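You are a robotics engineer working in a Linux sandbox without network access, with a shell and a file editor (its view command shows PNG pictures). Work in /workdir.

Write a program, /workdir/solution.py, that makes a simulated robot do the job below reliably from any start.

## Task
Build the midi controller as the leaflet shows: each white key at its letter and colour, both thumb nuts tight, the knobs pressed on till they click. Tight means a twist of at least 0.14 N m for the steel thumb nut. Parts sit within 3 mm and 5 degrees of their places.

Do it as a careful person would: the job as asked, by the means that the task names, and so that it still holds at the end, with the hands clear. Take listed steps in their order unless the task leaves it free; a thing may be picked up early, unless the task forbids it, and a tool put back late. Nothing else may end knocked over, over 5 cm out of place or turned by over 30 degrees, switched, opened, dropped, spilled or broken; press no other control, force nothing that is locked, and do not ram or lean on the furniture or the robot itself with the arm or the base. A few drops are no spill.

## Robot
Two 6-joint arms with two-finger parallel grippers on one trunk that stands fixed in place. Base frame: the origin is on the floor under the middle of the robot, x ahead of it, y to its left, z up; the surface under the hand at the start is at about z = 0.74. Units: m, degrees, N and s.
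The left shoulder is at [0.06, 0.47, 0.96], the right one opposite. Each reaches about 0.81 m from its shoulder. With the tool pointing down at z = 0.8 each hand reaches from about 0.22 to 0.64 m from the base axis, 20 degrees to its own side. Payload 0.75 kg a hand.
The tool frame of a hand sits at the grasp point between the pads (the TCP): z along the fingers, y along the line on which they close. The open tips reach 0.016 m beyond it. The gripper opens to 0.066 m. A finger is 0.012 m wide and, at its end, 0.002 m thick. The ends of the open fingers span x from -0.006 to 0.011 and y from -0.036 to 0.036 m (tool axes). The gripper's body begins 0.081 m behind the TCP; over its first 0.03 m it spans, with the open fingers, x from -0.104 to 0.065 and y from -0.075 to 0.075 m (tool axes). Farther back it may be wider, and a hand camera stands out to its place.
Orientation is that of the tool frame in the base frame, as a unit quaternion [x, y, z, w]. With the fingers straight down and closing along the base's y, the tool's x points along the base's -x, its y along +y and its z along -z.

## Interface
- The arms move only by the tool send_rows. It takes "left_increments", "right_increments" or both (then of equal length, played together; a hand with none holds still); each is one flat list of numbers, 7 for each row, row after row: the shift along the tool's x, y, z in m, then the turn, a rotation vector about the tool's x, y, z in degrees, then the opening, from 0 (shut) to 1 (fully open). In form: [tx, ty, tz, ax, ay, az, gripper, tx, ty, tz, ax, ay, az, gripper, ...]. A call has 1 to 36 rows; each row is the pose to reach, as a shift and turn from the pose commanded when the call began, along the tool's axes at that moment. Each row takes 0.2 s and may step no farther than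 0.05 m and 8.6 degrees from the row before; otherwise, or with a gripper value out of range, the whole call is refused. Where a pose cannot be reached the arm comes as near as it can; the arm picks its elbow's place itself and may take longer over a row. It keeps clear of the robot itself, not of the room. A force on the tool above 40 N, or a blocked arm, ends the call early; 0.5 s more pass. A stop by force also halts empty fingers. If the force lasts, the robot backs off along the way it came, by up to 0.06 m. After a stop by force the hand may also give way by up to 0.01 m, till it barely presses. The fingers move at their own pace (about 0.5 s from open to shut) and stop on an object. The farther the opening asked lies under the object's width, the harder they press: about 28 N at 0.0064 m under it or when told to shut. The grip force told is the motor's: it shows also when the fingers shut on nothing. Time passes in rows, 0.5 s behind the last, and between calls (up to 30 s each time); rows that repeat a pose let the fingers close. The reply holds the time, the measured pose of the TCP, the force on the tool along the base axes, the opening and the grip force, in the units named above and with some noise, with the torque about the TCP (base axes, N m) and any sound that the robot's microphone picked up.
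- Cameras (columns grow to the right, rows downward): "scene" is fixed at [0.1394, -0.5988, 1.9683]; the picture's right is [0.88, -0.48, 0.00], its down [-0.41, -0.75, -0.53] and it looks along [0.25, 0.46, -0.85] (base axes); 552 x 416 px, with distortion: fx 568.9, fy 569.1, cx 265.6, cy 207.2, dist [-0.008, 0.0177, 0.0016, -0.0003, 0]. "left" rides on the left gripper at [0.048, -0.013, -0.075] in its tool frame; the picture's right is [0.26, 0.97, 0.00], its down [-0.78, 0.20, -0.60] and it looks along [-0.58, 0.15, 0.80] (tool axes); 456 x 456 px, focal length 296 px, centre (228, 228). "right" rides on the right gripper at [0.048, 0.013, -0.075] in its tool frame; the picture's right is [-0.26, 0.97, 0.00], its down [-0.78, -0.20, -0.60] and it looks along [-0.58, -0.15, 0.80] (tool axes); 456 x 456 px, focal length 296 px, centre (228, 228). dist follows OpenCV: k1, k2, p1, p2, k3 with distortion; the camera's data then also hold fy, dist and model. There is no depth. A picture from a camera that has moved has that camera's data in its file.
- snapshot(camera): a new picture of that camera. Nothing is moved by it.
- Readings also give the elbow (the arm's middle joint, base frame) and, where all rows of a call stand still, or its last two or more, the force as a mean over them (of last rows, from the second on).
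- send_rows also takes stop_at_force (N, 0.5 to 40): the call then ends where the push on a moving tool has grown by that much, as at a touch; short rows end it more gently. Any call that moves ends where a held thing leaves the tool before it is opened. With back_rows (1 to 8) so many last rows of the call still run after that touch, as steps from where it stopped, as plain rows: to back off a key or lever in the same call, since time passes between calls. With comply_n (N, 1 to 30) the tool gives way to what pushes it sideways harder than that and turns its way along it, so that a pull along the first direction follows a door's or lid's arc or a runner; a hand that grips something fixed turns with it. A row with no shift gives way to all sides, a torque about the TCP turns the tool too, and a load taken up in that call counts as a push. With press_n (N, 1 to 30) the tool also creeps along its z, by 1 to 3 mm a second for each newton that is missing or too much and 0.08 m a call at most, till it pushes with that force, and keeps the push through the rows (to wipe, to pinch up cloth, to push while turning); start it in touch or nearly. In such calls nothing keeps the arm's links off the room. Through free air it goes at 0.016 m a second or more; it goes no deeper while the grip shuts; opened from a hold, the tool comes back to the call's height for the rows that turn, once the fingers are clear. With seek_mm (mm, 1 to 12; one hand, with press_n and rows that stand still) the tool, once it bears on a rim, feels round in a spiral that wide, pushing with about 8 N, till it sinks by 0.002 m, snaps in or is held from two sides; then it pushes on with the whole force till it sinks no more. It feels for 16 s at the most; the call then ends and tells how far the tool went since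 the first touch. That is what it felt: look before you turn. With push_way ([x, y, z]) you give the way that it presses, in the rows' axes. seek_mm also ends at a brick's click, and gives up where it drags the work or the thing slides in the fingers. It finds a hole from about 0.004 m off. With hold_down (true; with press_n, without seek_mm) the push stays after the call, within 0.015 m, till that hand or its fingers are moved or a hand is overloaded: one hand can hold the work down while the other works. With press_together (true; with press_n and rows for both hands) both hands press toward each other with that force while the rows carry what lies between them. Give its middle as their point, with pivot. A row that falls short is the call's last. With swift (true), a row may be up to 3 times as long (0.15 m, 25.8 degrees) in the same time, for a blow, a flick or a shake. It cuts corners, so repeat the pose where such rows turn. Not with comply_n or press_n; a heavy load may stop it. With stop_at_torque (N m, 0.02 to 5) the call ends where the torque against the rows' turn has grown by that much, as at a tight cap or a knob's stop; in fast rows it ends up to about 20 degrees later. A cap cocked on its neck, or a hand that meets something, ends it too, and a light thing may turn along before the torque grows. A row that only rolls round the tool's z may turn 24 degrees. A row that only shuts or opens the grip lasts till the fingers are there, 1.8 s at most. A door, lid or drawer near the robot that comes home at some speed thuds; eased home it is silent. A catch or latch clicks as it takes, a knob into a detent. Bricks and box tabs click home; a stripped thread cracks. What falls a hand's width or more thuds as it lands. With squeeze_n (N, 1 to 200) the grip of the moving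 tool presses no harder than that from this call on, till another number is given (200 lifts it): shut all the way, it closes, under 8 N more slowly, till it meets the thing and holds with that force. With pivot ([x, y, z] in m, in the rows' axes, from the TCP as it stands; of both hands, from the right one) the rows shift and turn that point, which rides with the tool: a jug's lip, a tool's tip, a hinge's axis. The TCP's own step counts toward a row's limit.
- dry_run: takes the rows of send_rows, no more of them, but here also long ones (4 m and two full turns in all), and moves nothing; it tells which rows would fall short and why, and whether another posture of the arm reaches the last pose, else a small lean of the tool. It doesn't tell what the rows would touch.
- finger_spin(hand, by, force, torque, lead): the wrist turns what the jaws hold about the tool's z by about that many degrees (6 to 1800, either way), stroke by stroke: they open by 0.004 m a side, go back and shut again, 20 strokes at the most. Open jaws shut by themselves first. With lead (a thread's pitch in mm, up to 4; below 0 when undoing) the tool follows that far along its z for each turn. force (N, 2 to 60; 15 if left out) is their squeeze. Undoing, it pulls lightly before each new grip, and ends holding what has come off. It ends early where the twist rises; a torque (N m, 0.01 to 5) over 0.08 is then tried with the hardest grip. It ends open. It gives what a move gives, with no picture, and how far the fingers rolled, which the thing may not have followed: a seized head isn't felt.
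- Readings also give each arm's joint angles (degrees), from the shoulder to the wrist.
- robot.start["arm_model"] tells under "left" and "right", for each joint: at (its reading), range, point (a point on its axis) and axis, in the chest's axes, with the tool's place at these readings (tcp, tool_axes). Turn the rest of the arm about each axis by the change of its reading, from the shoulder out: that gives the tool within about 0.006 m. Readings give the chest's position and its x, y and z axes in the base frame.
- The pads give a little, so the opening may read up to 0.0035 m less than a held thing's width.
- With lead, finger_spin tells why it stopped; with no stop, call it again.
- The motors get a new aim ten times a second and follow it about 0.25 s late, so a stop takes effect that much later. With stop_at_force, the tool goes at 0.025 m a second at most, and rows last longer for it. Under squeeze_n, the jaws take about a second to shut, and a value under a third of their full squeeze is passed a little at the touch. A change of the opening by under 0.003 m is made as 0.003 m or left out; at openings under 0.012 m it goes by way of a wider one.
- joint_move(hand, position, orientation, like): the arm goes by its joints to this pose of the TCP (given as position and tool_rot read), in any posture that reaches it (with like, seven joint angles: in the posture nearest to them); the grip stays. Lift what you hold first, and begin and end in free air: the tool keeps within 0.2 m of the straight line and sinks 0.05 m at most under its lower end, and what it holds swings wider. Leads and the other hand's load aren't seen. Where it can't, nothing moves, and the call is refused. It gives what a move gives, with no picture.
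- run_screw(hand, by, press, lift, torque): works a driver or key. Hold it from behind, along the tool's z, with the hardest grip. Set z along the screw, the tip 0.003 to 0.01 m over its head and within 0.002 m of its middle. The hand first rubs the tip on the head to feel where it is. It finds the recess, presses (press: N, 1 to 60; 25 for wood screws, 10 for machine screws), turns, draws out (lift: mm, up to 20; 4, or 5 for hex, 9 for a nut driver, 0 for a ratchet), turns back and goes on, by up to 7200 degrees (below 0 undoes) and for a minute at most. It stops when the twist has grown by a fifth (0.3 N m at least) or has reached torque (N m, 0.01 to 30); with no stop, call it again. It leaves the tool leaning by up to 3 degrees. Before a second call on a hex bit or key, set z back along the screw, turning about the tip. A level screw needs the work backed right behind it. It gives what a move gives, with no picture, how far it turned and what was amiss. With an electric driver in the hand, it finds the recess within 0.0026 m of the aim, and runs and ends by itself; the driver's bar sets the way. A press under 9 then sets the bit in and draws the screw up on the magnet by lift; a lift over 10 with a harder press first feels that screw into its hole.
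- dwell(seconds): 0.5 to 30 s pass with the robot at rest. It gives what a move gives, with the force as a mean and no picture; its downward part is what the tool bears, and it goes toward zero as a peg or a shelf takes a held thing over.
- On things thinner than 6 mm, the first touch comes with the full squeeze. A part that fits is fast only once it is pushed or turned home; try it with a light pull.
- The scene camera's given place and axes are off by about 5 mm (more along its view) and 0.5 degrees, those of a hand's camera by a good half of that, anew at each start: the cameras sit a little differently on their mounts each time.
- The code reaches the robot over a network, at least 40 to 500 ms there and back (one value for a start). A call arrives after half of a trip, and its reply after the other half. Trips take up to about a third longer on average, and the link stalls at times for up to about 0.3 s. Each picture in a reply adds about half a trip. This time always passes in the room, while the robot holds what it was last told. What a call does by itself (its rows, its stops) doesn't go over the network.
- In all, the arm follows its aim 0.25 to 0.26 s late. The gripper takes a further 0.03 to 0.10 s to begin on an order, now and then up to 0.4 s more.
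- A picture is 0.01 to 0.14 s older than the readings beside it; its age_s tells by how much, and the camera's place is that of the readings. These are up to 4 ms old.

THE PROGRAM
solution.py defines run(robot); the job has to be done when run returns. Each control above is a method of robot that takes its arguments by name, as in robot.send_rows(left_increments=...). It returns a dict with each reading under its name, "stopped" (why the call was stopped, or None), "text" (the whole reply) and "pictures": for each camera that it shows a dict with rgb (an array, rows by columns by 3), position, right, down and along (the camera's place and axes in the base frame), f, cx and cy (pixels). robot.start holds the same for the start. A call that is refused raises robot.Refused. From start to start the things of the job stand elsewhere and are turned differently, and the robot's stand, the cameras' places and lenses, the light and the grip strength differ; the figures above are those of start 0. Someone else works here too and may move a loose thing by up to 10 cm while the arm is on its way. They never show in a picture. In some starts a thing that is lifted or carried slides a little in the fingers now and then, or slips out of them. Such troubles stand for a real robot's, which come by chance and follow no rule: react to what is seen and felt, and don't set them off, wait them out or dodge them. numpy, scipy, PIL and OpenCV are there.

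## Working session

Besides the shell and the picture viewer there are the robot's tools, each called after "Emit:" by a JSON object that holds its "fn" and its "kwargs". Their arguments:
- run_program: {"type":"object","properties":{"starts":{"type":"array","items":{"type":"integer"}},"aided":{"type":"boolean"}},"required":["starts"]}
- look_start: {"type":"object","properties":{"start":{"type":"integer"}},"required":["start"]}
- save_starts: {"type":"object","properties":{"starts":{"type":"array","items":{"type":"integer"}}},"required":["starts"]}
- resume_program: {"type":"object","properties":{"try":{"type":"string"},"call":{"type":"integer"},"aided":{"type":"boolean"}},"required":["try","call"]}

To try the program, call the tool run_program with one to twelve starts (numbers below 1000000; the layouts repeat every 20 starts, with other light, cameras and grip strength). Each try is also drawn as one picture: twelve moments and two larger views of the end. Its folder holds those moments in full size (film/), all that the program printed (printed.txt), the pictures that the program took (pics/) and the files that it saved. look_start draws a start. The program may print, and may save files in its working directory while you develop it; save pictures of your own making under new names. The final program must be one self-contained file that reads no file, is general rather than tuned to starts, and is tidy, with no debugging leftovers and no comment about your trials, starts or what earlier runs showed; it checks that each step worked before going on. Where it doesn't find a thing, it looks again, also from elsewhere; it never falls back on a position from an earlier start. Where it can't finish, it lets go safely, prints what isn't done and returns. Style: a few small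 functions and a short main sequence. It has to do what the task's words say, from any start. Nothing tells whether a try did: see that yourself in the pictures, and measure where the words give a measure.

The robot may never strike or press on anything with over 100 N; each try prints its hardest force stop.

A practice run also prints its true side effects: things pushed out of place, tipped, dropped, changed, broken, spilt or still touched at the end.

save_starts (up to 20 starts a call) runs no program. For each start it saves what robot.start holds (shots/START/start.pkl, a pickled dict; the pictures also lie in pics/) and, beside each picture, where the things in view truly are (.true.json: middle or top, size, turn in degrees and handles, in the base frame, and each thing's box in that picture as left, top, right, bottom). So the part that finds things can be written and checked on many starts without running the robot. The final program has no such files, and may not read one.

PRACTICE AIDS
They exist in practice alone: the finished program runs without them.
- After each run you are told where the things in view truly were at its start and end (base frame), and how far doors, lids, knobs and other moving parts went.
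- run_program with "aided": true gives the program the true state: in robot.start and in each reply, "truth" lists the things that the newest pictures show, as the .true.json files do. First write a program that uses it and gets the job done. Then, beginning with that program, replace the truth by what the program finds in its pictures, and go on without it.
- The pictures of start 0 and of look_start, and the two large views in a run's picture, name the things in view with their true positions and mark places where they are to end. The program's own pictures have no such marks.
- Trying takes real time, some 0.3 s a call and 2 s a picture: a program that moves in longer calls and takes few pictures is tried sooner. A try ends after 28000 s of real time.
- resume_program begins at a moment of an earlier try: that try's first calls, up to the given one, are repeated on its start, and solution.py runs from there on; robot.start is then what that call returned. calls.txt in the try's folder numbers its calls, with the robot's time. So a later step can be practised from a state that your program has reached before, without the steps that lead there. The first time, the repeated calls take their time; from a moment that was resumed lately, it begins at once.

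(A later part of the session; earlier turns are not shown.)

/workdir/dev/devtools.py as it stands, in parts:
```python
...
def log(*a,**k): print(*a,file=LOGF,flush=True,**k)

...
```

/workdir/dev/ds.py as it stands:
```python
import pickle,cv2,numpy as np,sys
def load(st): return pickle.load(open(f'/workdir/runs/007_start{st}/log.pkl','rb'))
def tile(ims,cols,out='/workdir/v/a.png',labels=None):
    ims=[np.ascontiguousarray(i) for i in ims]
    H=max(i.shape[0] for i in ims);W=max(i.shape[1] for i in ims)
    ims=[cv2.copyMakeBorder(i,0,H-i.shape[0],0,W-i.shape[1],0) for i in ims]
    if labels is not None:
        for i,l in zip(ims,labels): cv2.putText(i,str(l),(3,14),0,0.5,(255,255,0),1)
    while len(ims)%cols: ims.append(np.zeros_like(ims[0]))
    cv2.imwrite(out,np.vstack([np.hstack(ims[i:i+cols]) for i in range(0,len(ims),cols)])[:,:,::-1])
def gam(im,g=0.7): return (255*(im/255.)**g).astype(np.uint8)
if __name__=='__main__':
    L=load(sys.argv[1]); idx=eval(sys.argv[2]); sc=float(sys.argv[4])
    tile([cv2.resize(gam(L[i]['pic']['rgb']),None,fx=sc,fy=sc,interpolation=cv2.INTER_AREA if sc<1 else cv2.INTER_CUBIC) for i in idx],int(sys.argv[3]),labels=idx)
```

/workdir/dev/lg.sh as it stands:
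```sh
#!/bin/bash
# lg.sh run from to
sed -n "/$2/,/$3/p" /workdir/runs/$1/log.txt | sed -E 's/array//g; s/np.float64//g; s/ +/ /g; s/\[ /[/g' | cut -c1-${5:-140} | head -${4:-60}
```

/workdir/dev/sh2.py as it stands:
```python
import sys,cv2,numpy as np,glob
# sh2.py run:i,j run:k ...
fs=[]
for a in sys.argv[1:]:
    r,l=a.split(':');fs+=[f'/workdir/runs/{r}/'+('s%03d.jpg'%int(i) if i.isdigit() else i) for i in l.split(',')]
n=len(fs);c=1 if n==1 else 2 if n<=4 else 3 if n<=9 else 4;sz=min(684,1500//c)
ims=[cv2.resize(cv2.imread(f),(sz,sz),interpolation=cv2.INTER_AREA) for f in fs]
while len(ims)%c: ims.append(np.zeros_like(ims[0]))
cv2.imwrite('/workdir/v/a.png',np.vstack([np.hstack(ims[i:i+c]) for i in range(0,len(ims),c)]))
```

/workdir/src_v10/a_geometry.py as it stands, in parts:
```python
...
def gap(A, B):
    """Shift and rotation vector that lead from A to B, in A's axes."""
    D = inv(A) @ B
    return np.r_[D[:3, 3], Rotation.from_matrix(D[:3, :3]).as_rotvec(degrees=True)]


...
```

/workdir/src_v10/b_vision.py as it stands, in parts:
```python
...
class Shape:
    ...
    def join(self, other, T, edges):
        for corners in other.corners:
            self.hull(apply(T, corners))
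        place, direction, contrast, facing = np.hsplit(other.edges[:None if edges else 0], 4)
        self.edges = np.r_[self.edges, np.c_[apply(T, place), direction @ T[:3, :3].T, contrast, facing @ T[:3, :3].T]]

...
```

View /workdir/v/a.png

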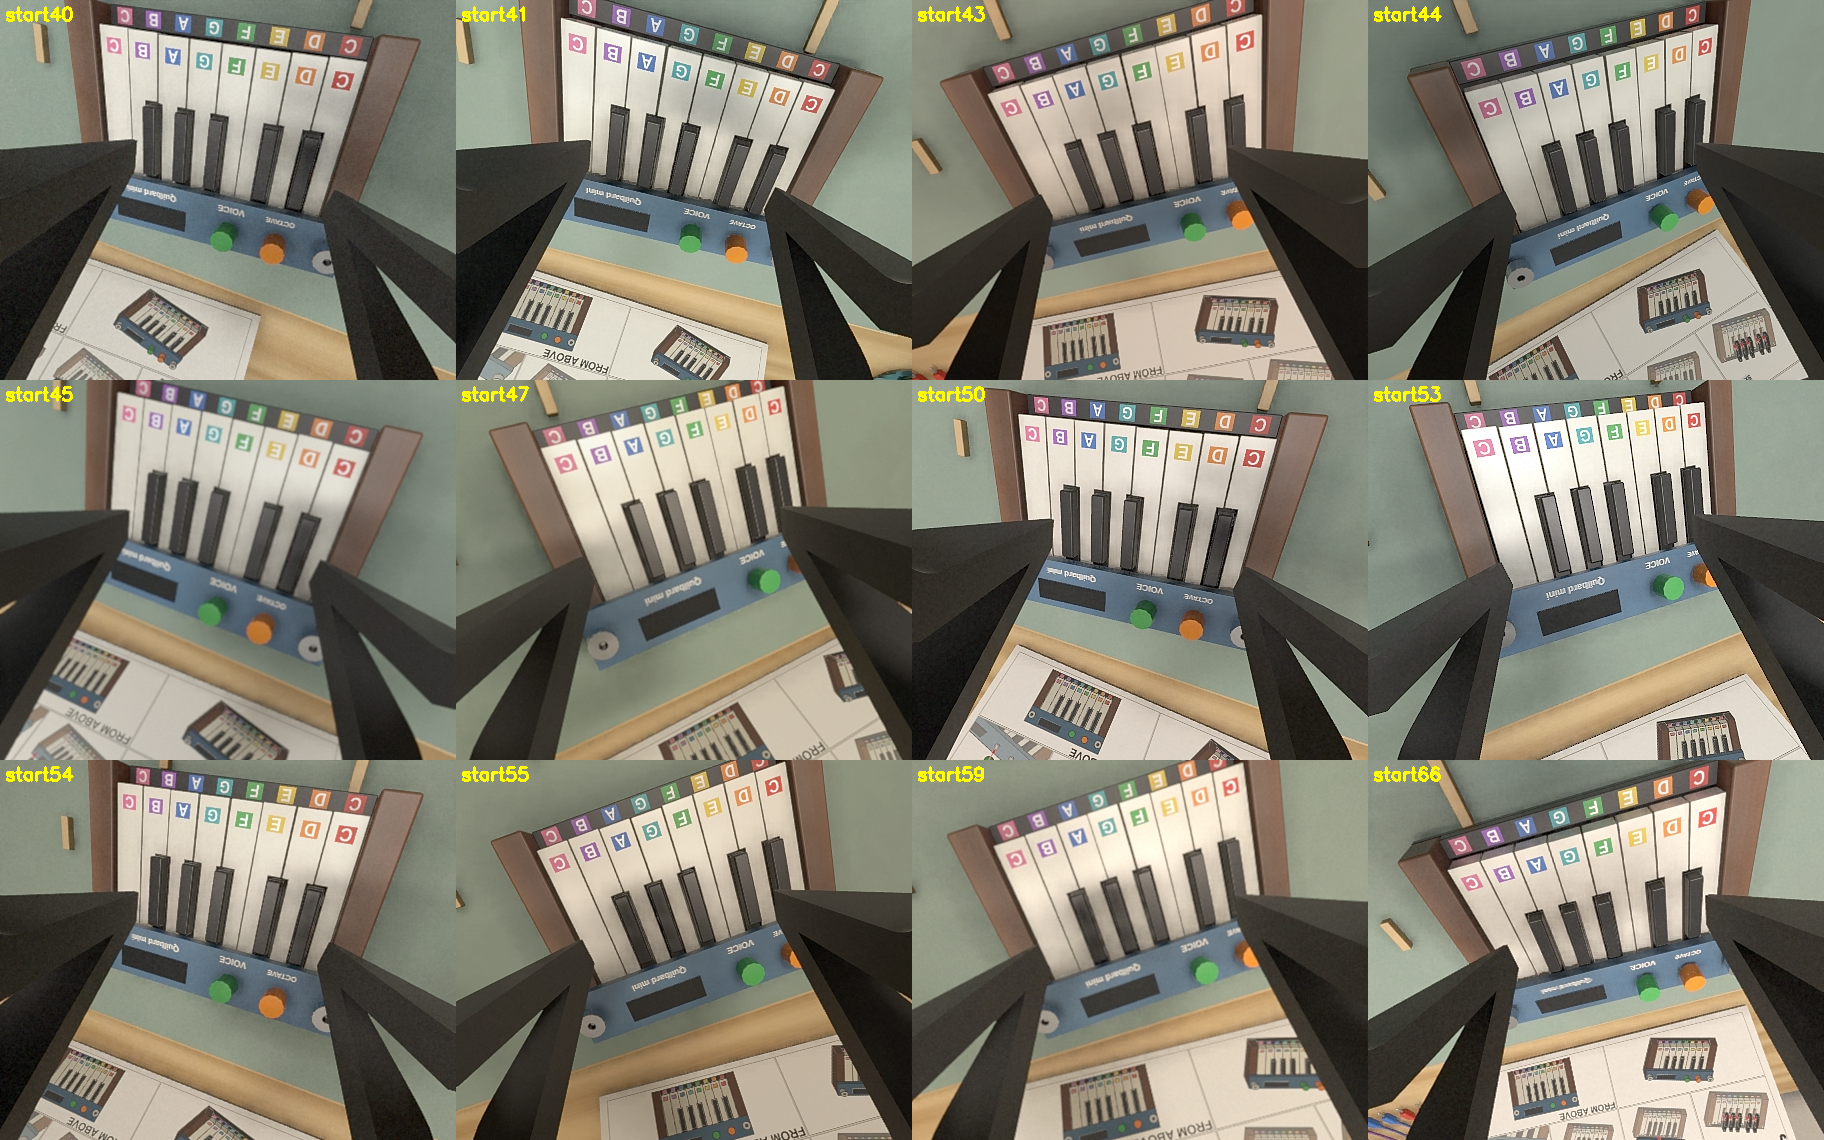

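View /workdir/runs/030_start66/film.png

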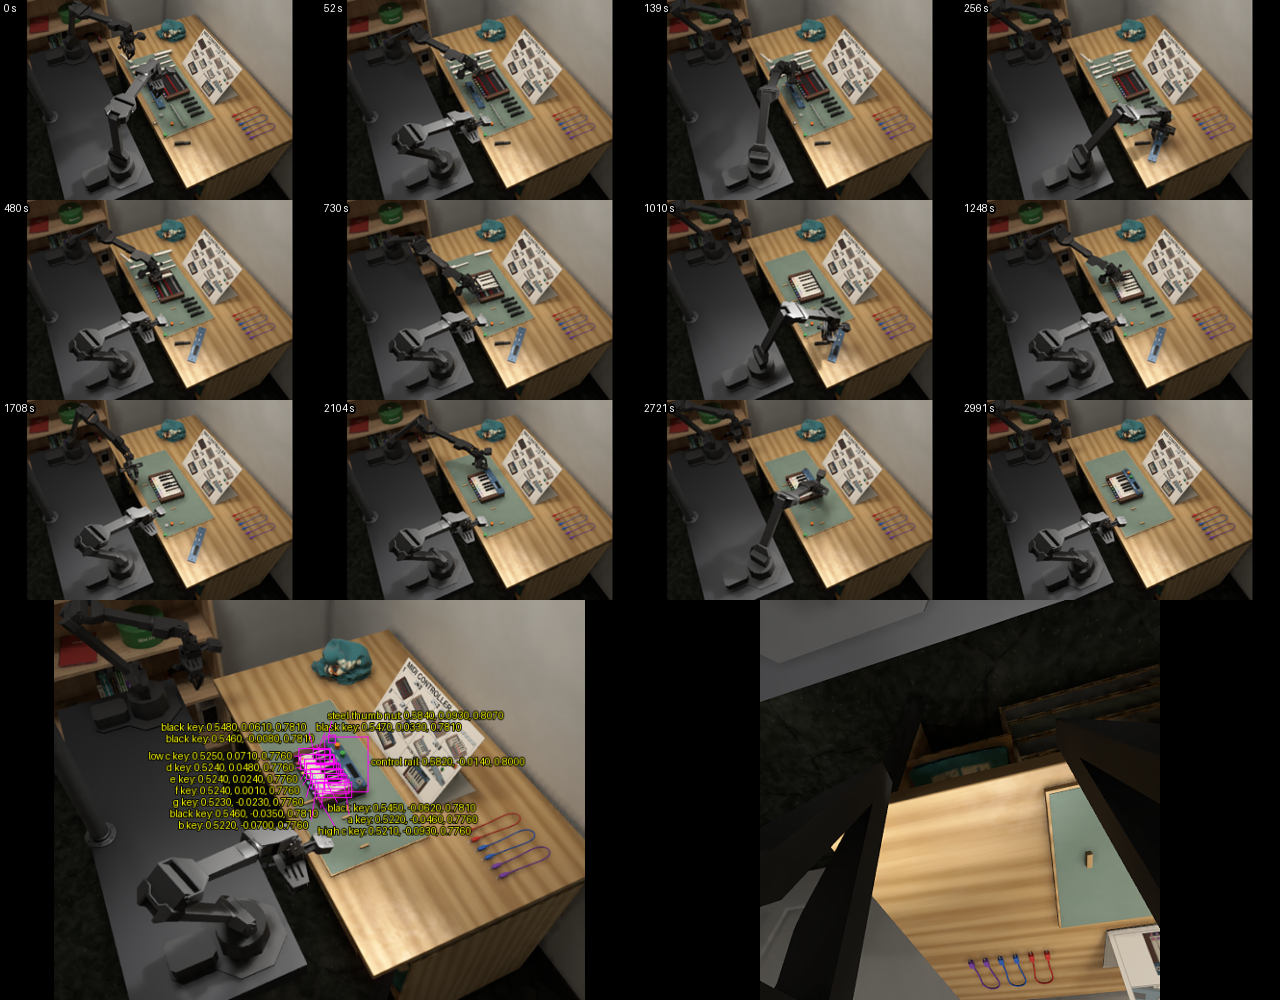

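```bash
cd /workdir; cat > /tmp/a.py <<'E'
from lib import *
for run in sorted(os.listdir('/workdir/runs')):
    if not run.startswith('030'): continue
    out=[]
    for tag in ('drawn','contact_strip','E_key','high_C_key','As_key','control_rail','left_thumb_nut','right_thumb_nut','end'):
        D=pickle.load(open(f'/workdir/runs/{run}/ck_{tag}.pkl','rb'));g=gap(D['home'],D['case']);out.append(f'{g[0]:.0f},{g[1]:.0f},{g[5]:.0f}')
    print(run,D['home'][:2,3].round(),' | '.join(out))
E
dev/py /tmp/a.py; grep -h "pull\|drawn" runs/030_start54/log.txt runs/030_start66/log.txt runs/030_start41/log.txt
```

```text
030_start40 [562.  34.] -36,4,3 | -36,3,3 | -35,3,3 | -35,2,3 | -36,2,3 | -36,2,3 | -38,11,7 | -37,1,6 | -37,2,5
030_start41 [534.  32.] -35,6,3 | -35,6,3 | -35,6,3 | -35,5,3 | -35,5,3 | -35,5,3 | -42,12,7 | -46,4,2 | -46,5,3
030_start43 [519. -76.] -35,-5,-2 | -35,-5,-2 | -35,-5,-2 | -35,-5,-2 | -35,-5,-2 | -35,-5,-2 | -37,8,3 | -39,1,1 | -39,1,1
030_start44 [578. -17.] -35,-8,-3 | -35,-8,-3 | -35,-7,-3 | -35,-8,-3 | -35,-8,-3 | -35,-9,-3 | -32,0,-0 | -34,-6,-2 | -34,-4,-3
030_start45 [475.  42.] -0,-0,0 | -0,-0,0 | -0,0,0 | -0,0,0 | 0,1,0 | -1,0,0 | -8,4,4 | -12,0,1 | -12,0,1
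030_start47 [531. -49.] -35,-5,-3 | -35,-5,-3 | -35,-4,-3 | -35,-5,-3 | -35,-4,-3 | -35,-5,-3 | -37,11,4 | -40,4,1 | -41,4,1
030_start50 [562.  51.] -37,4,4 | -37,4,3 | -37,4,4 | -37,3,3 | -37,3,4 | -37,4,4 | -39,12,8 | -39,3,6 | -39,2,5
030_start53 [535. -37.] -35,-4,-3 | -36,-4,-3 | -36,-4,-3 | -35,-5,-3 | -35,-4,-3 | -35,-4,-3 | -34,9,2 | -38,-0,-1 | -39,1,-1
030_start54 [536.  28.] -44,1,4 | -44,-0,4 | -44,0,4 | -45,-0,4 | -44,-0,4 | -45,-1,4 | -44,7,6 | -49,-2,0 | -49,-1,1
030_start55 [481. -72.] -1,0,0 | -1,0,0 | -0,0,0 | -1,0,0 | -1,0,0 | -1,0,0 | -2,6,4 | -5,1,1 | -6,2,1
030_start59 [482. -63.] 0,0,-0 | 0,0,-0 | -0,0,0 | 1,-2,0 | 1,-2,0 | 1,-2,-0 | -1,6,4 | -3,1,2 | -4,2,2
030_start66 [585. -15.] -36,-5,-4 | -36,-5,-4 | -36,-5,-3 | -37,-5,-4 | -36,-5,-3 | -36,-5,-3 | -43,13,5 | -47,-2,-2 | -48,-1,-1
  pull [ 2.37 32.34  0.64 -0.58 -0.29 -0.4 ] [ 13.8 -11.1  -5.2]
  pull [ 4.89 25.32  0.24 -0.86 -0.   -0.64] [13.6 -9.3 -4.9]
  pull [ 6.39 17.61 -0.06 -0.99  0.11 -0.89] [12.7 -7.5 -3.8]
  pull [ 5.98 11.87 -0.03 -0.97  0.06 -1.38] [13.3 -7.5 -4.7]
  pull [ 4.57  6.33  0.21 -1.31  0.37 -2.03] [13.3 -4.4 -3.8]
  pull [ 3.96  5.65  0.   -1.4   0.3  -2.11] [13.  -2.9  1.2]
  pull [ 3.62  5.21  0.04 -1.6   0.48 -2.35] [13.  -1.6  0.8]
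  pull [ 3.02  4.18  0.4  -1.8   0.67 -2.68] [12.7 -0.6  0.8]
  pull [-3.3  -5.15  0.8  -1.04  0.36 -3.02] [ 5.2  3.1 -4.5]
  pull [-5.66 -8.71  1.04 -0.84  0.19 -2.38] [2.3 5.2 2.1]
  drawn [-44.24   0.62  -0.28  -0.03   0.     3.68]
CHECKPOINT drawn 161 cpu 71
  pull [  2.74 -32.06  -1.23   0.74  -0.02  -0.08] [13.2  7.5 -4.7]
  pull [  5.31 -24.77  -2.6    1.13   0.11   0.19] [12.7  7.1 -4.1]
  pull [  6.07 -18.07  -3.45   1.53  -0.02   0.79] [14.1  7.  -4.7]
  pull [  5.79 -13.04  -3.43   1.89   0.04   1.18] [13.5  5.5 -5. ]
  pull [ 4.44 -7.31 -2.78  1.91  0.03  1.83] [14.2  4.7 -5.8]
  pull [ 3.13 -4.41 -2.24  2.    0.03  2.13] [14.2  1.6 -3.4]
  pull [ 2.38 -3.1  -1.69  2.17 -0.05  2.42] [13.4  1.7 -3.3]
  pull [ 2.3  -3.06 -1.52  2.34  0.27  2.38] [ 8.1 -5.8  0.7]
  pull [ 0.26  0.19 -0.2   2.31  0.46  2.81] [11.5 -1.3  0. ]
  drawn [-35.98  -5.3   -0.05   0.01  -0.01  -3.57]
CHECKPOINT drawn 185 cpu 85
  pull [ 2.52 33.02 -0.58 -0.62 -0.44 -0.24] [ 12.6 -11.4  -4.6]
  pull [ 4.81 26.49 -0.74 -1.23 -0.16 -0.57] [13.5 -9.5 -4.4]
  pull [ 6.42 19.03 -1.02 -1.19 -0.05 -0.92] [13.  -7.9 -4. ]
  pull [ 6.23 12.57 -1.2  -1.15  0.07 -1.43] [12.4 -6.2 -4.1]
  pull [ 4.91  7.42 -0.93 -1.28  0.19 -2.16] [13.7 -5.6 -2.6]
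  pull [ 3.66  5.25 -0.69 -1.38  0.29 -2.33] [14.5 -4.4 -2.9]
  pull [ 1.49  1.68 -0.75 -1.41  0.47 -2.73] [12.9 -3.2 -2.2]
  drawn [-34.83   5.71   0.07  -0.02  -0.02   2.97]
CHECKPOINT drawn 162 cpu 71
```

```bash
cd /workdir; python3 - <<'E'
import re,glob
for r in sorted(glob.glob('/workdir/runs/030_start*')):
    L=open(r+'/log.txt').read().split('\n');mv=''
    for i,l in enumerate(L):
        if l.startswith('MOVE'): mv=l
        if l.startswith('  end') and '# key' in mv:
            e=[float(x) for x in re.findall(r'-?\d+\.\d*',l)]
            if max(e[2],e[5])>4.5:
                s=[k for k in range(i-6,i) if L[k].startswith('  sink')]
                sh=[x for x in L[i:i+3] if 'shot' in x][0].split()[1]
                print(r[-2:],sh,' '.join(mv.split()[1:9])[:38],'|',re.sub(r'\s+',' ',L[s[0]][7:]),'|',re.sub(r'\s+',' ',L[s[1]][7:]),'| end',[round(x,1) for x in e[:6]])
E
```

```text
40 66 C# key left [-20. 0. 17.5] 12 1 | [ 0.46 -0.12 3.14 0.47 -0.33 2.15] [-0.5 1. 3.4] | [-2.26 -2.23 6.97 -2.26 -2.2 6.14] [-3.9 2.5 9.2] | end [-0.9, -1.9, 13.9, -0.3, -2.1, 5.1]
40 79 D# key left [-20. 0. 17.5] 18 1 | [ 0.89 -0.64 3.59 0.9 -1.02 3.36] [ 0.3 -0.3 4.9] | [ 0.54 -4.03 16.96 0.56 -4.2 16.2 ] [-4.3 2.7 16.6] | end [-0.4, -3.4, 14.9, -0.3, -4.1, 16.8]
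40 82 D# key left [-20. 0. 17.5] 18 1 | [0.98 0.46 0.62 1. 0.16 1.08] [1.3 0. 2. ] | [ 1.63 -1. 6.9 1.63 -0.89 6.99] [-0.3 -0.2 8.2] | end [4.2, -0.8, 18.2, 5.2, -0.6, 6.6]
40 109 A# key right [-20. 0. 17.5] 42 1 | [-0.03 -0.99 1.63 -0.04 -0.74 1.73] [-6.8 -8.6 4.6] | [-0.2 3.85 7.87 -0.18 3.53 7.33] [-0.5 1.2 5.8] | end [0.8, 4.7, 8.0, 0.9, 4.0, 9.2]
40 112 A# key right [-20. 0. 17.5] 42 1 | [-0.26 -1.21 0.1 -0.27 -0.82 0.19] [-0.3 1.5 4.4] | [1.25 1.1 7.71 1.24 1.25 7.09] [-1.7 -0.7 7. ] | end [4.0, 1.2, 18.8, 5.2, 1.6, 5.9]
41 86 G# key right [-20. 0. 17.5] 36 1 | [ 0.15 -1.4 1.08 0.14 -0.97 0.81] [-3.1 -4.4 3.5] | [ 0.59 2.65 17.45 0.59 3.23 16.03] [-8.6 -8.6 13.1] | end [1.2, 0.4, 18.0, 1.3, 2.9, 15.2]
43 86 F# key right [-3. 0. 17.5] 24 1 | [0.53 0.51 2.44 0.54 0.64 1.91] [1.8 1.4 2.5] | [-1.91 3.45 9.02 -1.93 3.23 8.53] [-4.2 -3.4 11.8] | end [0.8, 2.8, 16.2, 1.8, 3.0, 4.1]
44 83 F# key right [-20. 0. 17.5] 36 0 | [ 0.11 -0.43 1.36 0.11 -0.26 1.18] [-2.6 -4.7 3.3] | [-0.2 0.95 5.73 -0.19 1.32 5.23] [-3.4 -2.9 5.1] | end [2.4, 1.2, 13.1, 2.4, 1.6, 11.4]
44 86 F# key right [-20. 0. 17.5] 36 0 | [0.86 1.96 6.51 0.86 1.88 5.8 ] [-3.5 -2.2 8.2] | [ 3.34 3.6 19.95 3.36 3.6 18.22] [-9.4 -9.1 16.2] | end [-0.3, 3.8, 9.3, 0.3, 3.7, 18.9]
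44 103 A# key right [-20. 0. 17.5] 24 1 | [ 0.6 -0.34 2.55 0.61 0.13 2.31] [-0.3 -0.1 4.2] | [ 1.19 3.77 17.47 1.2 3.85 16.38] [-2.9 -0.4 17.4] | end [0.1, 3.1, 15.5, 0.1, 3.7, 17.2]
45 63 C# key left [-3. 0. 17.5] 6 1 | [-0.87 0.24 -2.35 -0.87 0.1 -2.04] [ 1.3 -1.2 1.4] | [-0.21 -0.14 2.65 -0.21 -0.16 2.81] [ 2.3 -1.3 7.8] | end [1.3, 0.1, 4.8, 1.5, -0.4, -1.0]
45 84 F# key left [-20. 0. 17.5] 18 1 | [-0.16 -0.84 0.19 -0.17 -0.9 0.13] [ 1.8 -1. 1.6] | [-0.17 -0.75 1.84 -0.17 -0.99 1.64] [-0.2 -0.7 4.3] | end [1.3, 0.2, 8.1, 1.6, -0.7, 1.8]
45 95 G# key right [-20. 0. 17.5] 36 1 | [ 0.36 -0.47 1.8 0.37 -0.18 1.6 ] [-1.5 -1.1 3.1] | [ 0.81 3.68 16.65 0.82 3.94 15.48] [-4.2 -1.8 12.8] | end [1.2, 1.2, 18.7, 1.3, 3.4, 15.3]
45 98 G# key right [-20. 0. 17.5] 36 1 | [-0.05 -0.4 0.63 -0.04 -0.08 0.73] [-2.7 -4.1 3.6] | [-2.8 1.31 4.82 -2.79 1.73 4.96] [-2.6 -3.3 7.3] | end [0.2, 1.3, 17.3, 1.4, 1.9, 4.4]
47 82 D# key right [-20. 0. 17.5] 30 1 | [ 0.45 -0.06 1.13 0.46 0.32 0.78] [0.9 1.9 3.1] | [-2.34 2.32 6.18 -2.33 2.49 5.72] [-2.4 -1.5 7.6] | end [0.3, 2.7, 15.1, 1.1, 2.7, 4.5]
47 99 G# key right [-20. 0. 17.5] 12 1 | [-0.3 0.87 3.9 -0.3 0.86 3.06] [1.3 2.1 3.3] | [ 0.62 5.3 19.56 0.64 4.96 17.89] [-4.4 -2. 16.5] | end [0.5, 5.2, 18.4, 0.5, 4.9, 17.2]
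47 102 G# key right [-20. 0. 17.5] 12 1 | [-0.24 0.4 2.5 -0.24 0.71 2.51] [-1.4 -0.5 3.2] | [-2.93 2.69 7.66 -2.93 2.5 7.66] [-3. -1.7 9.6] | end [-2.8, 3.1, 10.5, -2.7, 2.7, 8.5]
47 105 G# key right [-20. 0. 17.5] 12 1 | [ 0.95 -0.72 0.52 0.95 -0.37 0.53] [1.2 0.7 1.9] | [1.37 0.65 9.48 1.38 1.13 9.22] [-2.9 -2. 11.7] | end [2.9, 0.8, 10.7, 2.9, 1.1, 9.7]
47 108 G# key right [-20. 0. 17.5] 12 1 | [ 0. -0.63 -0.08 0.01 -0.51 -0.02] [-0.2 0.2 2.2] | [1.16 1.49 9.91 1.17 1.61 9.56] [-1.9 -0.4 11. ] | end [1.1, 1.4, 11.0, 1.1, 1.5, 9.9]
50 93 G# key right [-20. 0. 17.5] 48 1 | [0.91 0.35 1.88 0.9 0.45 1.5 ] [-0.9 -1.6 2.4] | [-2.52 2.14 5.27 -2.53 2.21 5.11] [-12.9 -13.5 7.5] | end [0.7, 1.7, 18.1, 1.9, 2.5, 4.5]
53 75 C# key right [-20. 0. 17.5] 36 1 | [ 0.12 -0.19 1. 0.14 0.03 1.01] [0.9 2.1 2.9] | [-0.24 0.34 0.89 -0.22 0.53 0.91] [0.3 1.2 1.3] | end [-3.4, 1.0, -4.5, -2.8, 0.7, 4.7]
53 92 F# key right [-20. 0. 17.5] 18 1 | [ 0.84 -0.18 2.36 0.88 0.3 2.21] [ 1.5 -0.6 3.1] | [0.39 2.18 8.1 0.4 2.31 7.7 ] [-0.4 1.4 9. ] | end [3.0, 1.8, 17.8, 4.0, 1.9, 6.5]
53 103 G# key right [-3. 0. 17.5] 12 1 | [0.34 0.43 2.01 0.39 0.92 1.46] [1.2 0.6 3. ] | [ 1.85 2.37 16.57 1.9 2.92 15.49] [-2. -0.6 17.8] | end [0.9, 1.3, 15.4, 1.1, 3.0, 16.8]
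55 114 G# key right [-3. 0. 17.5] 12 1 | [1.13 1.07 4.02 1.12 1.11 3.64] [-1.9 -1.6 5. ] | [ 0.24 4.01 13.72 0.26 3.72 12.92] [-2.1 -0.8 17.4] | end [4.1, 4.7, 14.6, 4.7, 4.3, 5.1]
55 119 G# key right [-20. 0. 17.5] 6 1 | [1.45 0.26 3.1 1.43 0.58 2.73] [0.9 1.8 4.4] | [0.43 0.69 8.52 0.42 0.96 8.02] [-3. -1.9 10.1] | end [4.6, 0.8, 19.6, 5.7, 1.1, 7.5]
66 90 F# key right [-20. 0. 17.5] 42 1 | [-0.6 -0.28 0.12 -0.6 -0.19 0.13] [-3.4 -2.8 4.1] | [-1.56 1.13 7.22 -1.55 1.32 6.89] [-7.5 -5.1 9.8] | end [2.0, 1.4, 15.6, 2.7, 1.3, 5.9]
```

```bash
cd /workdir; cat dev/ev.sh; dev/ev.sh 030_start66 "CHECKPOINT G# key" "CHECKPOINT A# key" 70 190; echo; dev/ev.sh 030_start54 "CHECKPOINT orange" "CHECKPOINT green" 30 170
```

```text
#!/bin/bash
# ev.sh run [from] [to] : main events
sed -n "/${2:-start}/,/${3:-NEVERMORE}/p" /workdir/runs/$1/log.txt | grep -E "^(MOVE|DROP|MISHAP|find|closer|STROKE|Traceback|  SAID)|Error|Stuck" | sed -E 's/array//g; s/np.float64//g; s/ +/ /g; s/\[ /[/g' | cut -c1-${5:-150} | head -${4:-70}
MOVE A# key right [-20. 0. 17.5] 24 1 seat t 1432.6
 SAID 1077 ['stopped (right hand): the held thing left the tool; the commanded pose is now the measured one']
MISHAP stopped (right hand): the held thing left the tool; the commanded pose is now the measured one
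find A# key [(0.0, None), ((0.58), ([567., -78., 779.])), ((0.63), ([568., -72., 769.]))] 2
closer A# key False 0.68 [567.71 -63.5 780.74] [-0.04 -0.99 -0.16]
MISHAP there is no way to bring the A# key to its place
find A# key [((0.2), ([615., 38., 793.])), ((0.6), ([569., -68., 770.])), ((0.58), ([568., -71., 771.]))] 2
closer A# key False 0.62 [566.91 -72.9 794.23] [-0.1 -0.02 -1. ]
MOVE A# key right [-28.08 -0. -14. ] 40 0 hand t 1527.2
MISHAP the A# key is not where it was put
find A# key [((0.63), ([407., -6., 773.])), ((0.63), ([407., -6., 773.])), ((0.0), ([568., -72., 770.]))] 1
closer A# key False 0.66 [406.05 -6.46 775.14] [-0.01 0. -1. ]
MOVE A# key right [28.08 -0. -11.8 ] -40 0 hand t 1624.6
MOVE A# key right [-3. 0. 17.5] 30 1 seat t 1709.7

MOVE green knob right [9.35 0. -5. ] -20 1 (([372. , -3.5, 758. ]), -90) t 2375.6
MISHAP the green knob is not where it was put
find green knob [((0.97), ([381., -15., 758.])), ((0.96), ([381., -15., 758.])), ((0.0), ([542., 54., 806.]))] 1
closer green knob False 0.94 [363.35 -15.47 759.89] [1. 0. -0.04]
MOVE green knob left [9.35 0. -5. ] 0 0 (([372.5, -4. , 758. ]), 180) t 2440.5
MOVE green knob left [2.86 0. 5. ] 40 1 seat t 2470.5
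 SAID 1744 ['heard: snap']
```

```bash
cd /workdir; dev/lg.sh 030_start55 "MOVE orange" "CHECKPOINT orange" 120 120 | grep -v "case\|SAID"; echo; dev/lg.sh 030_start50 "MOVE contact" "CHECKPOINT contact" 30 150
```

```text
MOVE orange knob right [2.14 0. 5. ] 30 1 seat t 3108.5
 part orange knob 0.96 0.96 23 [-0.32 -0.15 0.08 0.03 0. -0. ]
 shot 157 fetch orange knob
settle 0 [0.58 0.7 -0.06 0.55 0.66 -0.11]
 grip 17.9 [-3.34 -0.69 -0.37 0.15 -0.49 0.18]
 held 0.85 11 [-1.03 -0.1 -1.09 -0.01 -7.35 -0.02] w 17.7
 pin 0.99 8 [0.51 1.09]
 miss [-16.77 -12.93 28.51]
 shot 158 hover orange knob
settle 1 [-0.05 -0.18 0.64]
 sink [0.38 -0.39 1.27] [-2.4 -2.2 4.7]
 sink [1.36 1.81 9.24] [-2.4 -2.8 8.1]
 held 0.98 13 [0.18 -0.09 -0.74 -0.01 0.48 -0.01] w 17.7
 end [1.12 1.75 9.95] drop 1.2326933794835213
 shot 159 end orange knob
 held 0.92 12 [0.47 -0.1 -0.45 -0.02 0.31 -0.01] w 17.7
 pin 0.0 0 [1. -0.]
 miss [-15.22 -13.56 20.31]
 shot 160 hover orange knob
settle 2 [-0.04 -0.04 -0.54]
 sink [0.14 -0.66 1.61] [-0.4 -0.2 3.6]
 sink [1.52 0.76 9.19] [-3.4 -3.6 9.6]
 held 0.98 13 [0.55 -0.11 -0.71 -0.02 0.52 -0.01] w 17.7
 end [1.46 0.73 9.46] drop 1.532975482408574
 shot 161 end orange knob
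 held 0.97 13 [0.48 -0.1 -0.42 -0.01 0.28 -0.01] w 17.7
 pin 0.0 0 [1. 0.]
 miss [-15.2 -11.48 21.28]
 shot 162 hover orange knob
settle 3 [0.14 0.03 0.09]
 sink [0.76 -0.34 0.79] [0.2 -1. 3.4]
 sink [1.82 0.36 7.9 ] [-2.8 -4.6 7.3]
 held 0.98 13 [0.58 -0.14 -0.47 -0.03 0.22 -0.02] w 17.7
 end [1.84 0.41 8. ] drop 1.4983310607684643
 shot 163 end orange knob
 held 0.87 12 [0.54 -0.12 -0.21 -0.03 -0.06 -0.02] w 17.7
 pin 0.0 0 [1. 0.]
 miss [-16.72 -11.85 21.87]
 shot 164 hover orange knob
settle 2 [-0.02 -0.55 0.15]
 sink [0.59 -0.88 1.55] [-2.4 -2.9 3.8]
 sink [1.6 0.44 9.23] [-7.1 -7.5 8.7]
 held 0.98 13 [0.57 -0.15 -0.41 -0.03 0.12 -0.02] w 17.7
 end [1.53 0.43 9.41] drop 1.2028542545569962
 shot 165 end orange knob
 held 0.97 13 [0.52 -0.14 -0.21 -0.03 -0.04 -0.02] w 17.7
 pin 0.0 0 [1. 0.]
 miss [-15.36 -13.28 20.48]
 shot 166 hover orange knob
settle 4 [0.23 0.54 0.05]
 sink [0.24 -0.21 1.13] [0. -0.5 2.5]
 sink [1.16 2.27 8.71] [-1.8 -2.6 7.5]
 held 0.98 13 [0.56 -0.15 -0.41 -0.03 0.13 -0.02] w 17.7
 end [1.1 2.24 8.9 ] drop 1.5091105084553647
 shot 167 end orange knob
 held 0.98 13 [0.53 -0.14 -0.26 -0.03 -0.01 -0.02] w 17.7
 pin 0.0 0 [1. -0.]
 miss [-15.68 -12.35 21.85]
 shot 168 hover orange knob
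settle 2 [0.4 -0.46 0.7 ]
 sink [1.27 -0.48 1.29] [-0.8 -0.8 2.2]
 sink [2.56 1.49 9.06] [-2.9 -1.7 7.5]
 held 0.98 13 [0.56 -0.14 -0.43 -0.03 0.15 -0.02] w 17.7
 end [2.52 1.47 9.21] drop 1.4872609756346264
 shot 169 end orange knob
 held 0.98 13 [0.54 -0.07 -0.19 -0.02 -0. -0.01] w 17.7
 pin 0.0 0 [1. -0.]
 miss [-14.82 -11.37 22.19]
 shot 170 hover orange knob
settle 2 [0.58 0.13 0.34]
 sink [0.96 -0.69 1.09] [0.5 0.1 2.3]
 sink [0.51 -0.3 0.15] [0.8 1. 3.1]
 held 0.98 13 [0.55 -0.14 -0.4 -0.03 0.12 -0.02] w 17.7
 end [0.39 -0.3 0.33] drop 1.326329076196771
 shot 171 end orange knob
 seat orange knob 0.54 0.54 15 [0.61 0.81 1.75]
 shot 172 in orange knob
 shot 173 in orange knob
 stands 0.97 [0.84 0.75 3.33]
settle 1 [0.06 0.49 0.23 0.04 0.52 0.18]
 grip 17.5 [0.72 -0.25 0.31 0.12 0.13 -0.08]
 press 1.0 [0.07 -0.06 -0.3 ] [-0.8 0.8 8.2] [-0.03 -0.05 0.2 0.17 -0.27 -0.16]
 press 2.5 [-0.23 0.17 -1.29] [-0.4 1. 13. ] [0.01 0.01 0.24 0.02 -0.27 0.05]
 stands 0.97 [0.54 0.76 1.69]
 shot 174 pressed orange knob
CHECKPOINT orange knob 2001 cpu 210

MOVE contact strip right [0. 0. 1.3] -6 1 (([540., -172., 749.]), -90) t 294.5
 part contact strip 0.82 0.82 240 [-0.56 0.68 0.5 0.09 0.03 -0.01]
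 shot 3 fetch contact strip
settle 1 [0.94 0.16 0.31 0.94 0.13 0.37]
 grip 18.8 [0.12 1.93 -0.81 -0.47 0.09 0.24]
 held 0.66 143 [0.39 -0.05 -0.43 0.03 -0.23 -0.18] w 18.8
settle 0 [0.29 -1.77 -0.75 0.29 -1.69 -0.73]
 part contact strip 0.78 0.78 239 [3.28 -2.18 -1.33 0.14 -0.45 -0.03]
 shot 4 down contact strip
MOVE contact strip right [40. 0. 1.3] -42 0 seat t 329.6
 part contact strip 0.79 0.79 244 [-0.24 -0.15 -0.74 0.15 0.05 0.11]
 shot 5 fetch contact strip
settle 0 [0.24 -1.02 -1.34 0.24 -0.99 -1.28]
 grip 18.6 [0.37 -0.05 -1.32 -0.09 -0.16 -0.29]
 held 0.64 137 [0.76 -0.07 0.4 -0.27 -0.31 0.14] w 18.6
 case 0.9 222 (([-0.08, 0.29, 0.29, -0.02, -0.16, -0.01]), (0.2))
 miss [-2.27 -0.2 17.15 -2.29 0.08 18.45 -2.28 -0.06 17.8 ]
 shot 6 hover contact strip
settle 5 [0.54 0.02 -0.01 0.34 -0.03 -0.15 0.44 -0.01 -0.08]
 held 0.65 154 [0.83 -0.14 1.1 -0.23 -6.55 0.06] w 18.6
 case 0.91 214 (([0.19, 0.06, -0.05, -0.02, 0.03, 0.03]), (0.2))
MISHAP the contact strip cannot be put in as it is held
 held 0.68 162 [0.08 0.03 0.02 0.05 -0.27 -0.07] w 18.6
settle 0 [-0.26 -1.33 -1.91 -0.26 -1.23 -1.95]
 part contact strip 0.72 0.72 277 [2.56 0.45 -3.77 0.54 -1.33 0.06]
 shot 7 down contact strip
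MOVE contact strip right [60. 0. 1.3] -30 1 seat t 387.4
 part contact strip 0.82 0.82 330 [-1.11 -0.17 -1.13 -0.17 1.17 -0.26]
 shot 8 fetch contact strip
settle 0 [0.29 -0.67 -1.4 0.29 -0.69 -1.38]
```

```bash
cd /workdir; python3 dev/sh2.py 030_start55:158,160,162,170; cp v/a.png v/b.png; grep -n "shot" runs/030_start66/log.txt | sed -n '/A# key/p' | head -20
```

```text
522:  shot 104 fetch A# key
528:  shot 105 hover A# key
533:  shot 106 hover A# key
542:  shot 107 closer A# key
543:  shot 108 closer A# key
551:  shot 109 closer A# key
552:  shot 110 closer A# key
555:  shot 111 fetch A# key
560:  shot 112 hand A# key
566:  shot 113 down A# key
572:  shot 114 closer A# key
573:  shot 115 closer A# key
576:  shot 116 fetch A# key
581:  shot 117 hand A# key
587:  shot 118 down A# key
590:  shot 119 fetch A# key
596:  shot 120 hover A# key
601:  shot 121 hover A# key
606:  shot 122 end A# key
610:  shot 123 in A# key
```

View /workdir/v/b.png

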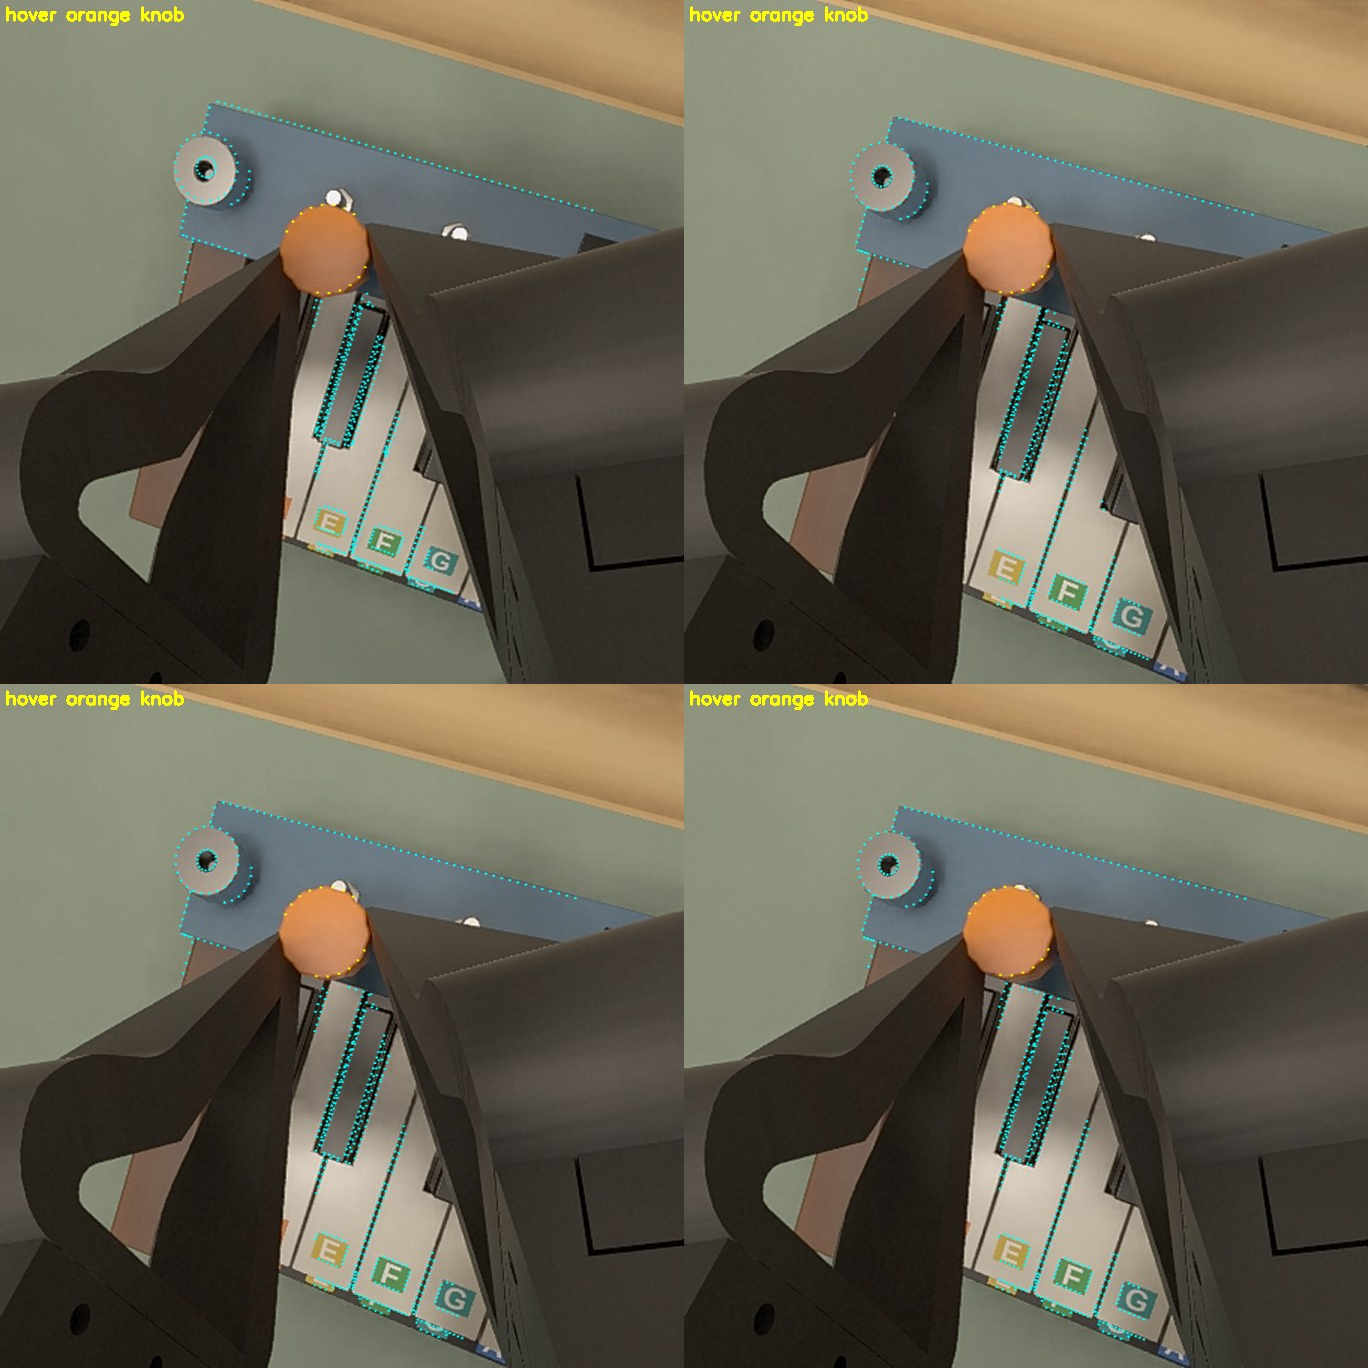

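```bash
cd /workdir; python3 - <<'E'
import re,glob
for r in sorted(glob.glob('/workdir/runs/030_start*')):
    L=open(r+'/log.txt').read().split('\n');mv='';out=[]
    for i,l in enumerate(L):
        if l.startswith('MOVE'):
            mv=l;first=True
            if ('nut' in mv or 'knob' in mv) and 'seat' in mv: out.append('\n   '+' '.join(mv.split()[1:2]+mv.split()[-7:-3]))
        if ('nut' in mv or 'knob' in mv) and 'seat' in mv:
            e=[float(x) for x in re.findall(r'-?\d+\.?\d*',l)]
            if l.startswith('  held') and L[i+1].startswith('  case'): out.append(f'[h {e[0]} n{e[1]:.0f} {e[2]:.1f} {e[4]:.1f} a{e[6]:.1f}')
            if l.startswith('  pin'): out.append(f'p{e[0]} n{e[1]:.0f}')
            if l.startswith('  end'): out.append(f'{"OK" if e[2]<4.2 else "FAIL"}]')
    print(r[-2:],' '.join(out)[:900])
E
python3 dev/sh2.py 030_start66:106,107,108,109,110,113
```

```text
40 
   left 5. ] 40 1 [h 0.99 n27 1.4 -0.3 a0.3 p0.0 n0 OK] 
   right 5. ] 35 1 [h 0.99 n28 -0.1 -0.6 a0.4 p0.99 n15 OK] 
   orange 5. ] 25 1 [h 0.96 n10 0.6 -0.2 a-0.2 p0.98 n15 OK] 
   green 5. ] 30 1 [h 0.76 n8 0.7 0.3 a7.9 p0.99 n15 OK]
41 
   left 5. ] 35 1 
   left 5. ] 5 1 [h 0.85 n26 0.5 0.2 a-0.3 p0.51 n8 OK] [h 0.92 n27 0.7 -0.0 a-0.5 p0.75 n8 OK] 
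   right 5. ] 25 1 [h 0.98 n26 0.1 -0.2 a-0.1 p0.98 n15 FAIL] [h 0.98 n26 0.1 -0.2 a-0.1 p0.98 n15 OK] 
   orange 5. ] 20 1 [h 0.97 n10 -0.2 -0.2 a0.1 p0.73 n11 OK] 
   green 5. ] 20 1 [h 0.74 n9 -0.0 -0.1 a0.0 p0.6 n9 OK]
43 
   left 5. ] 25 1 [h 0.99 n27 0.0 -0.1 a0.0 p0.99 n15 FAIL] [h 0.99 n27 0.2 -0.4 a-0.1 p0.99 n15 OK] 
   right 5. ] 20 1 [h 0.99 n28 0.2 -0.5 a-0.0 p0.99 n15 OK] 
   orange 5. ] 35 1 [h 0.97 n11 0.1 0.1 a-0.1 p0.99 n15 OK] 
   green 5. ] 25 1 [h 0.92 n12 0.1 -0.2 a-0.0 p0.9 n14 OK]
44 
   left 5. ] 25 1 [h 0.99 n26 0.1 -0.2 a-0.0 p0.99 n15 OK] 
   right 5. ] 25 1 [h 0.99 n29 0.1 0.1 a-0.0 p0.99 n12 OK] 
   orange 5. ] 30 1 [h 0.95 n11 0.6 -0.2 a7.7 p0.98 n15 FAIL] [h 0.89 n11 -0.1 -0.5 a-7.9 p0.97 n15 OK] 
   green 5. ] 45 1 [h 0.87 n9 -0.5 -0.1 a-0.0 p0.96 n11 OK]
45 
   left 5. ] 30 1 [h 0.98 n29 2.3 -0.2 a-0.1 p0.98 n10 OK] 
   right 5. ] 20 1 [h 0.99 n26 0.2 -0.2 a-0.1 p0.99 n15 OK] 
   orange 5. ] 20 1 [h 0.7 n9 -0.1 -0.6 a-0.1 p0.53 n8 OK] 
   green 5. ] 20 1 [h 0.8 n9 -1.5 4.1 a0.2 p0.7 n11 OK]
47 
   left 5. ] 45 1 [h 0.99 n26 -0.3 -0.6 a-0.1 p0.0 n0 FAIL] [h 0.97 n26 -0.1 -0.8 a0.3 p0.0 n0 FAIL] [h 0.96 n25 -0.3 -0.2 a-0.4 p0.0 n0 OK] 
   right 5. ] 20 1 [h 0.99 n29 -0.1 -0.5 a0.1 p0.99 n12 OK] 
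   orange 5. ] 35 1 [h 0.97 n12 -0.4 -0.4 a0.2 p0.99 n9 OK] 
   green 5. ] 25 1 [h 0.73 n9 -0.3 -0.3 a8.0 p0.89 n11 OK]
50 
   left 5. ] 40 1 [h 0.99 n28 0.5 -0.0 a-0.0 p0.98 n7 OK] 
   right 5. ] 35 1 [h 0.99 n29 0.3 -0.3 a0.1 p0.0 n0 OK] 
   orange 5. ] 25 1 [h 0.9 n11 0.5 -0.4 a-0.2 p0.99 n15 OK] 
   green 5. ] 30 1 [h 0.77 n9 0.4 0.1 a-0.1 p0.99 n15 OK]
53 
   left 5. ] 40 1 [h 0.99 n27 0.1 -0.2 a-0.1 p0.99 n9 OK] 
   right 5. ] 20 1 [h 0.99 n29 0.2 0.2 a-0.0 p0.99 n12 OK] 
   orange 5. ] 35 1 [h 0.97 n10 -0.3 -0.3 a0.1 p0.99 n13 FAIL] [h 0.97 n10 -0.3 -0.2 a0.1 p0.99 n12 OK] 
   green 5. ] 25 1 [h 0.87 n10 0.7 0.6 a-0.1 p0.54 n8 FAIL] [h 0.94 n12 -0.2 0.3 a-0.2 p0.99 n10 OK]
54 
   left 5. ] 40 1 [h 0.84 n26 0.1 -1.3 a0.5 p0.98 n15 OK] 
   right 5. ] 25 1 [h 0.99 n27 0.7 -0.8 a-0.1 p0.99 n15 OK] 
   orange 5. ] 20 1 [h 0.77 n10 -0.4 -0.8 a-0.1 p0.97 n15 OK] 
   green 5. ] 40 1 [h 0.95 n12 0.2 0.2 a-0.4 p0.99 n7 OK]
55 
   left 5. ] 40 1 [h 0.99 n26 -0.8 -0.7 a-0.0 p0.98 n7 FAIL] [h 0.99 n26 -0.8 -0.8 a-0.0 p0.0 n0 OK] 
   right 5. ] 40 1 [h 0.87 n24 0.1 -0.5 a-0.0 p0.0 n0 FAIL] [h 0.87 n24 0.1 -0.5 a0.0 p0.0 n0 FAIL] [h 0.87 n24 0.1 -0.5 a-0.0 p0.0 n0 OK] 
   orange 5. ] 30 1 [h 0.85 n11 -1.0 -1.1 a-7.3 p0.99 n8 FAIL] [h 0.92 n12 0.5 -0.5 a0.3 p0.0 n0 FAIL] [h 0.97 n13 0.5 -0.4 a0.3 p0.0 n0 FAIL] [h 0.87 n12 0.5 -0.2 a-0.1 p0.0 n0 FAIL] [h 0.97 n13 0.5 -0.2 a-0.0 p0.0 n0 FAIL] [h 0.98 n13 0.5 -0.3 a-0.0 p0.0 n0 FAIL] [h 0.98 n13 0.5 -0.2 a-0.0 p0.0 n0 OK] 
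   green 5. ] 25 1 [h 0.67 n8 -0.3 -0.3 a0.1 p0.99 n12 OK]
59 
   left 5. ] 35 1 [h 0.99 n29 0.3 -0.6 a0.2 p0.99 n12 OK] 
   right 5. ] 20 1 [h 0.94 n26 0.1 -0.3 a-0.0 p0.99 n15 OK] 
   orange 5. ] 30 1 [h 0.76 n9 0.1 -0.1 a0.0 p0.98 n15 OK] 
   green 5. ] 25 1 [h 0.72 n9 1.3 -3.9 a-0.4 p0.96 n15 OK]
66 
   left 5. ] 25 1 [h 0.99 n28 0.3 -0.6 a-0.0 p0.99 n15 FAIL] [h 0.99 n27 0.8 -0.1 a-0.1 p0.99 n12 FAIL] [h 0.99 n27 0.9 -0.2 a-0.1 p0.99 n15 OK] 
   right 5. ] 25 1 [h 0.99 n28 0.5 -0.5 a-0.1 p0.98 n15 OK] 
   orange 5. ] 30 1 [h 0.87 n10 0.2 -0.1 a0.0 p0.98 n15 OK] 
   green 5. ] 40 1 [h 0.94 n10 -0.1 0.3 a-0.2 p0.99 n11 OK]
```

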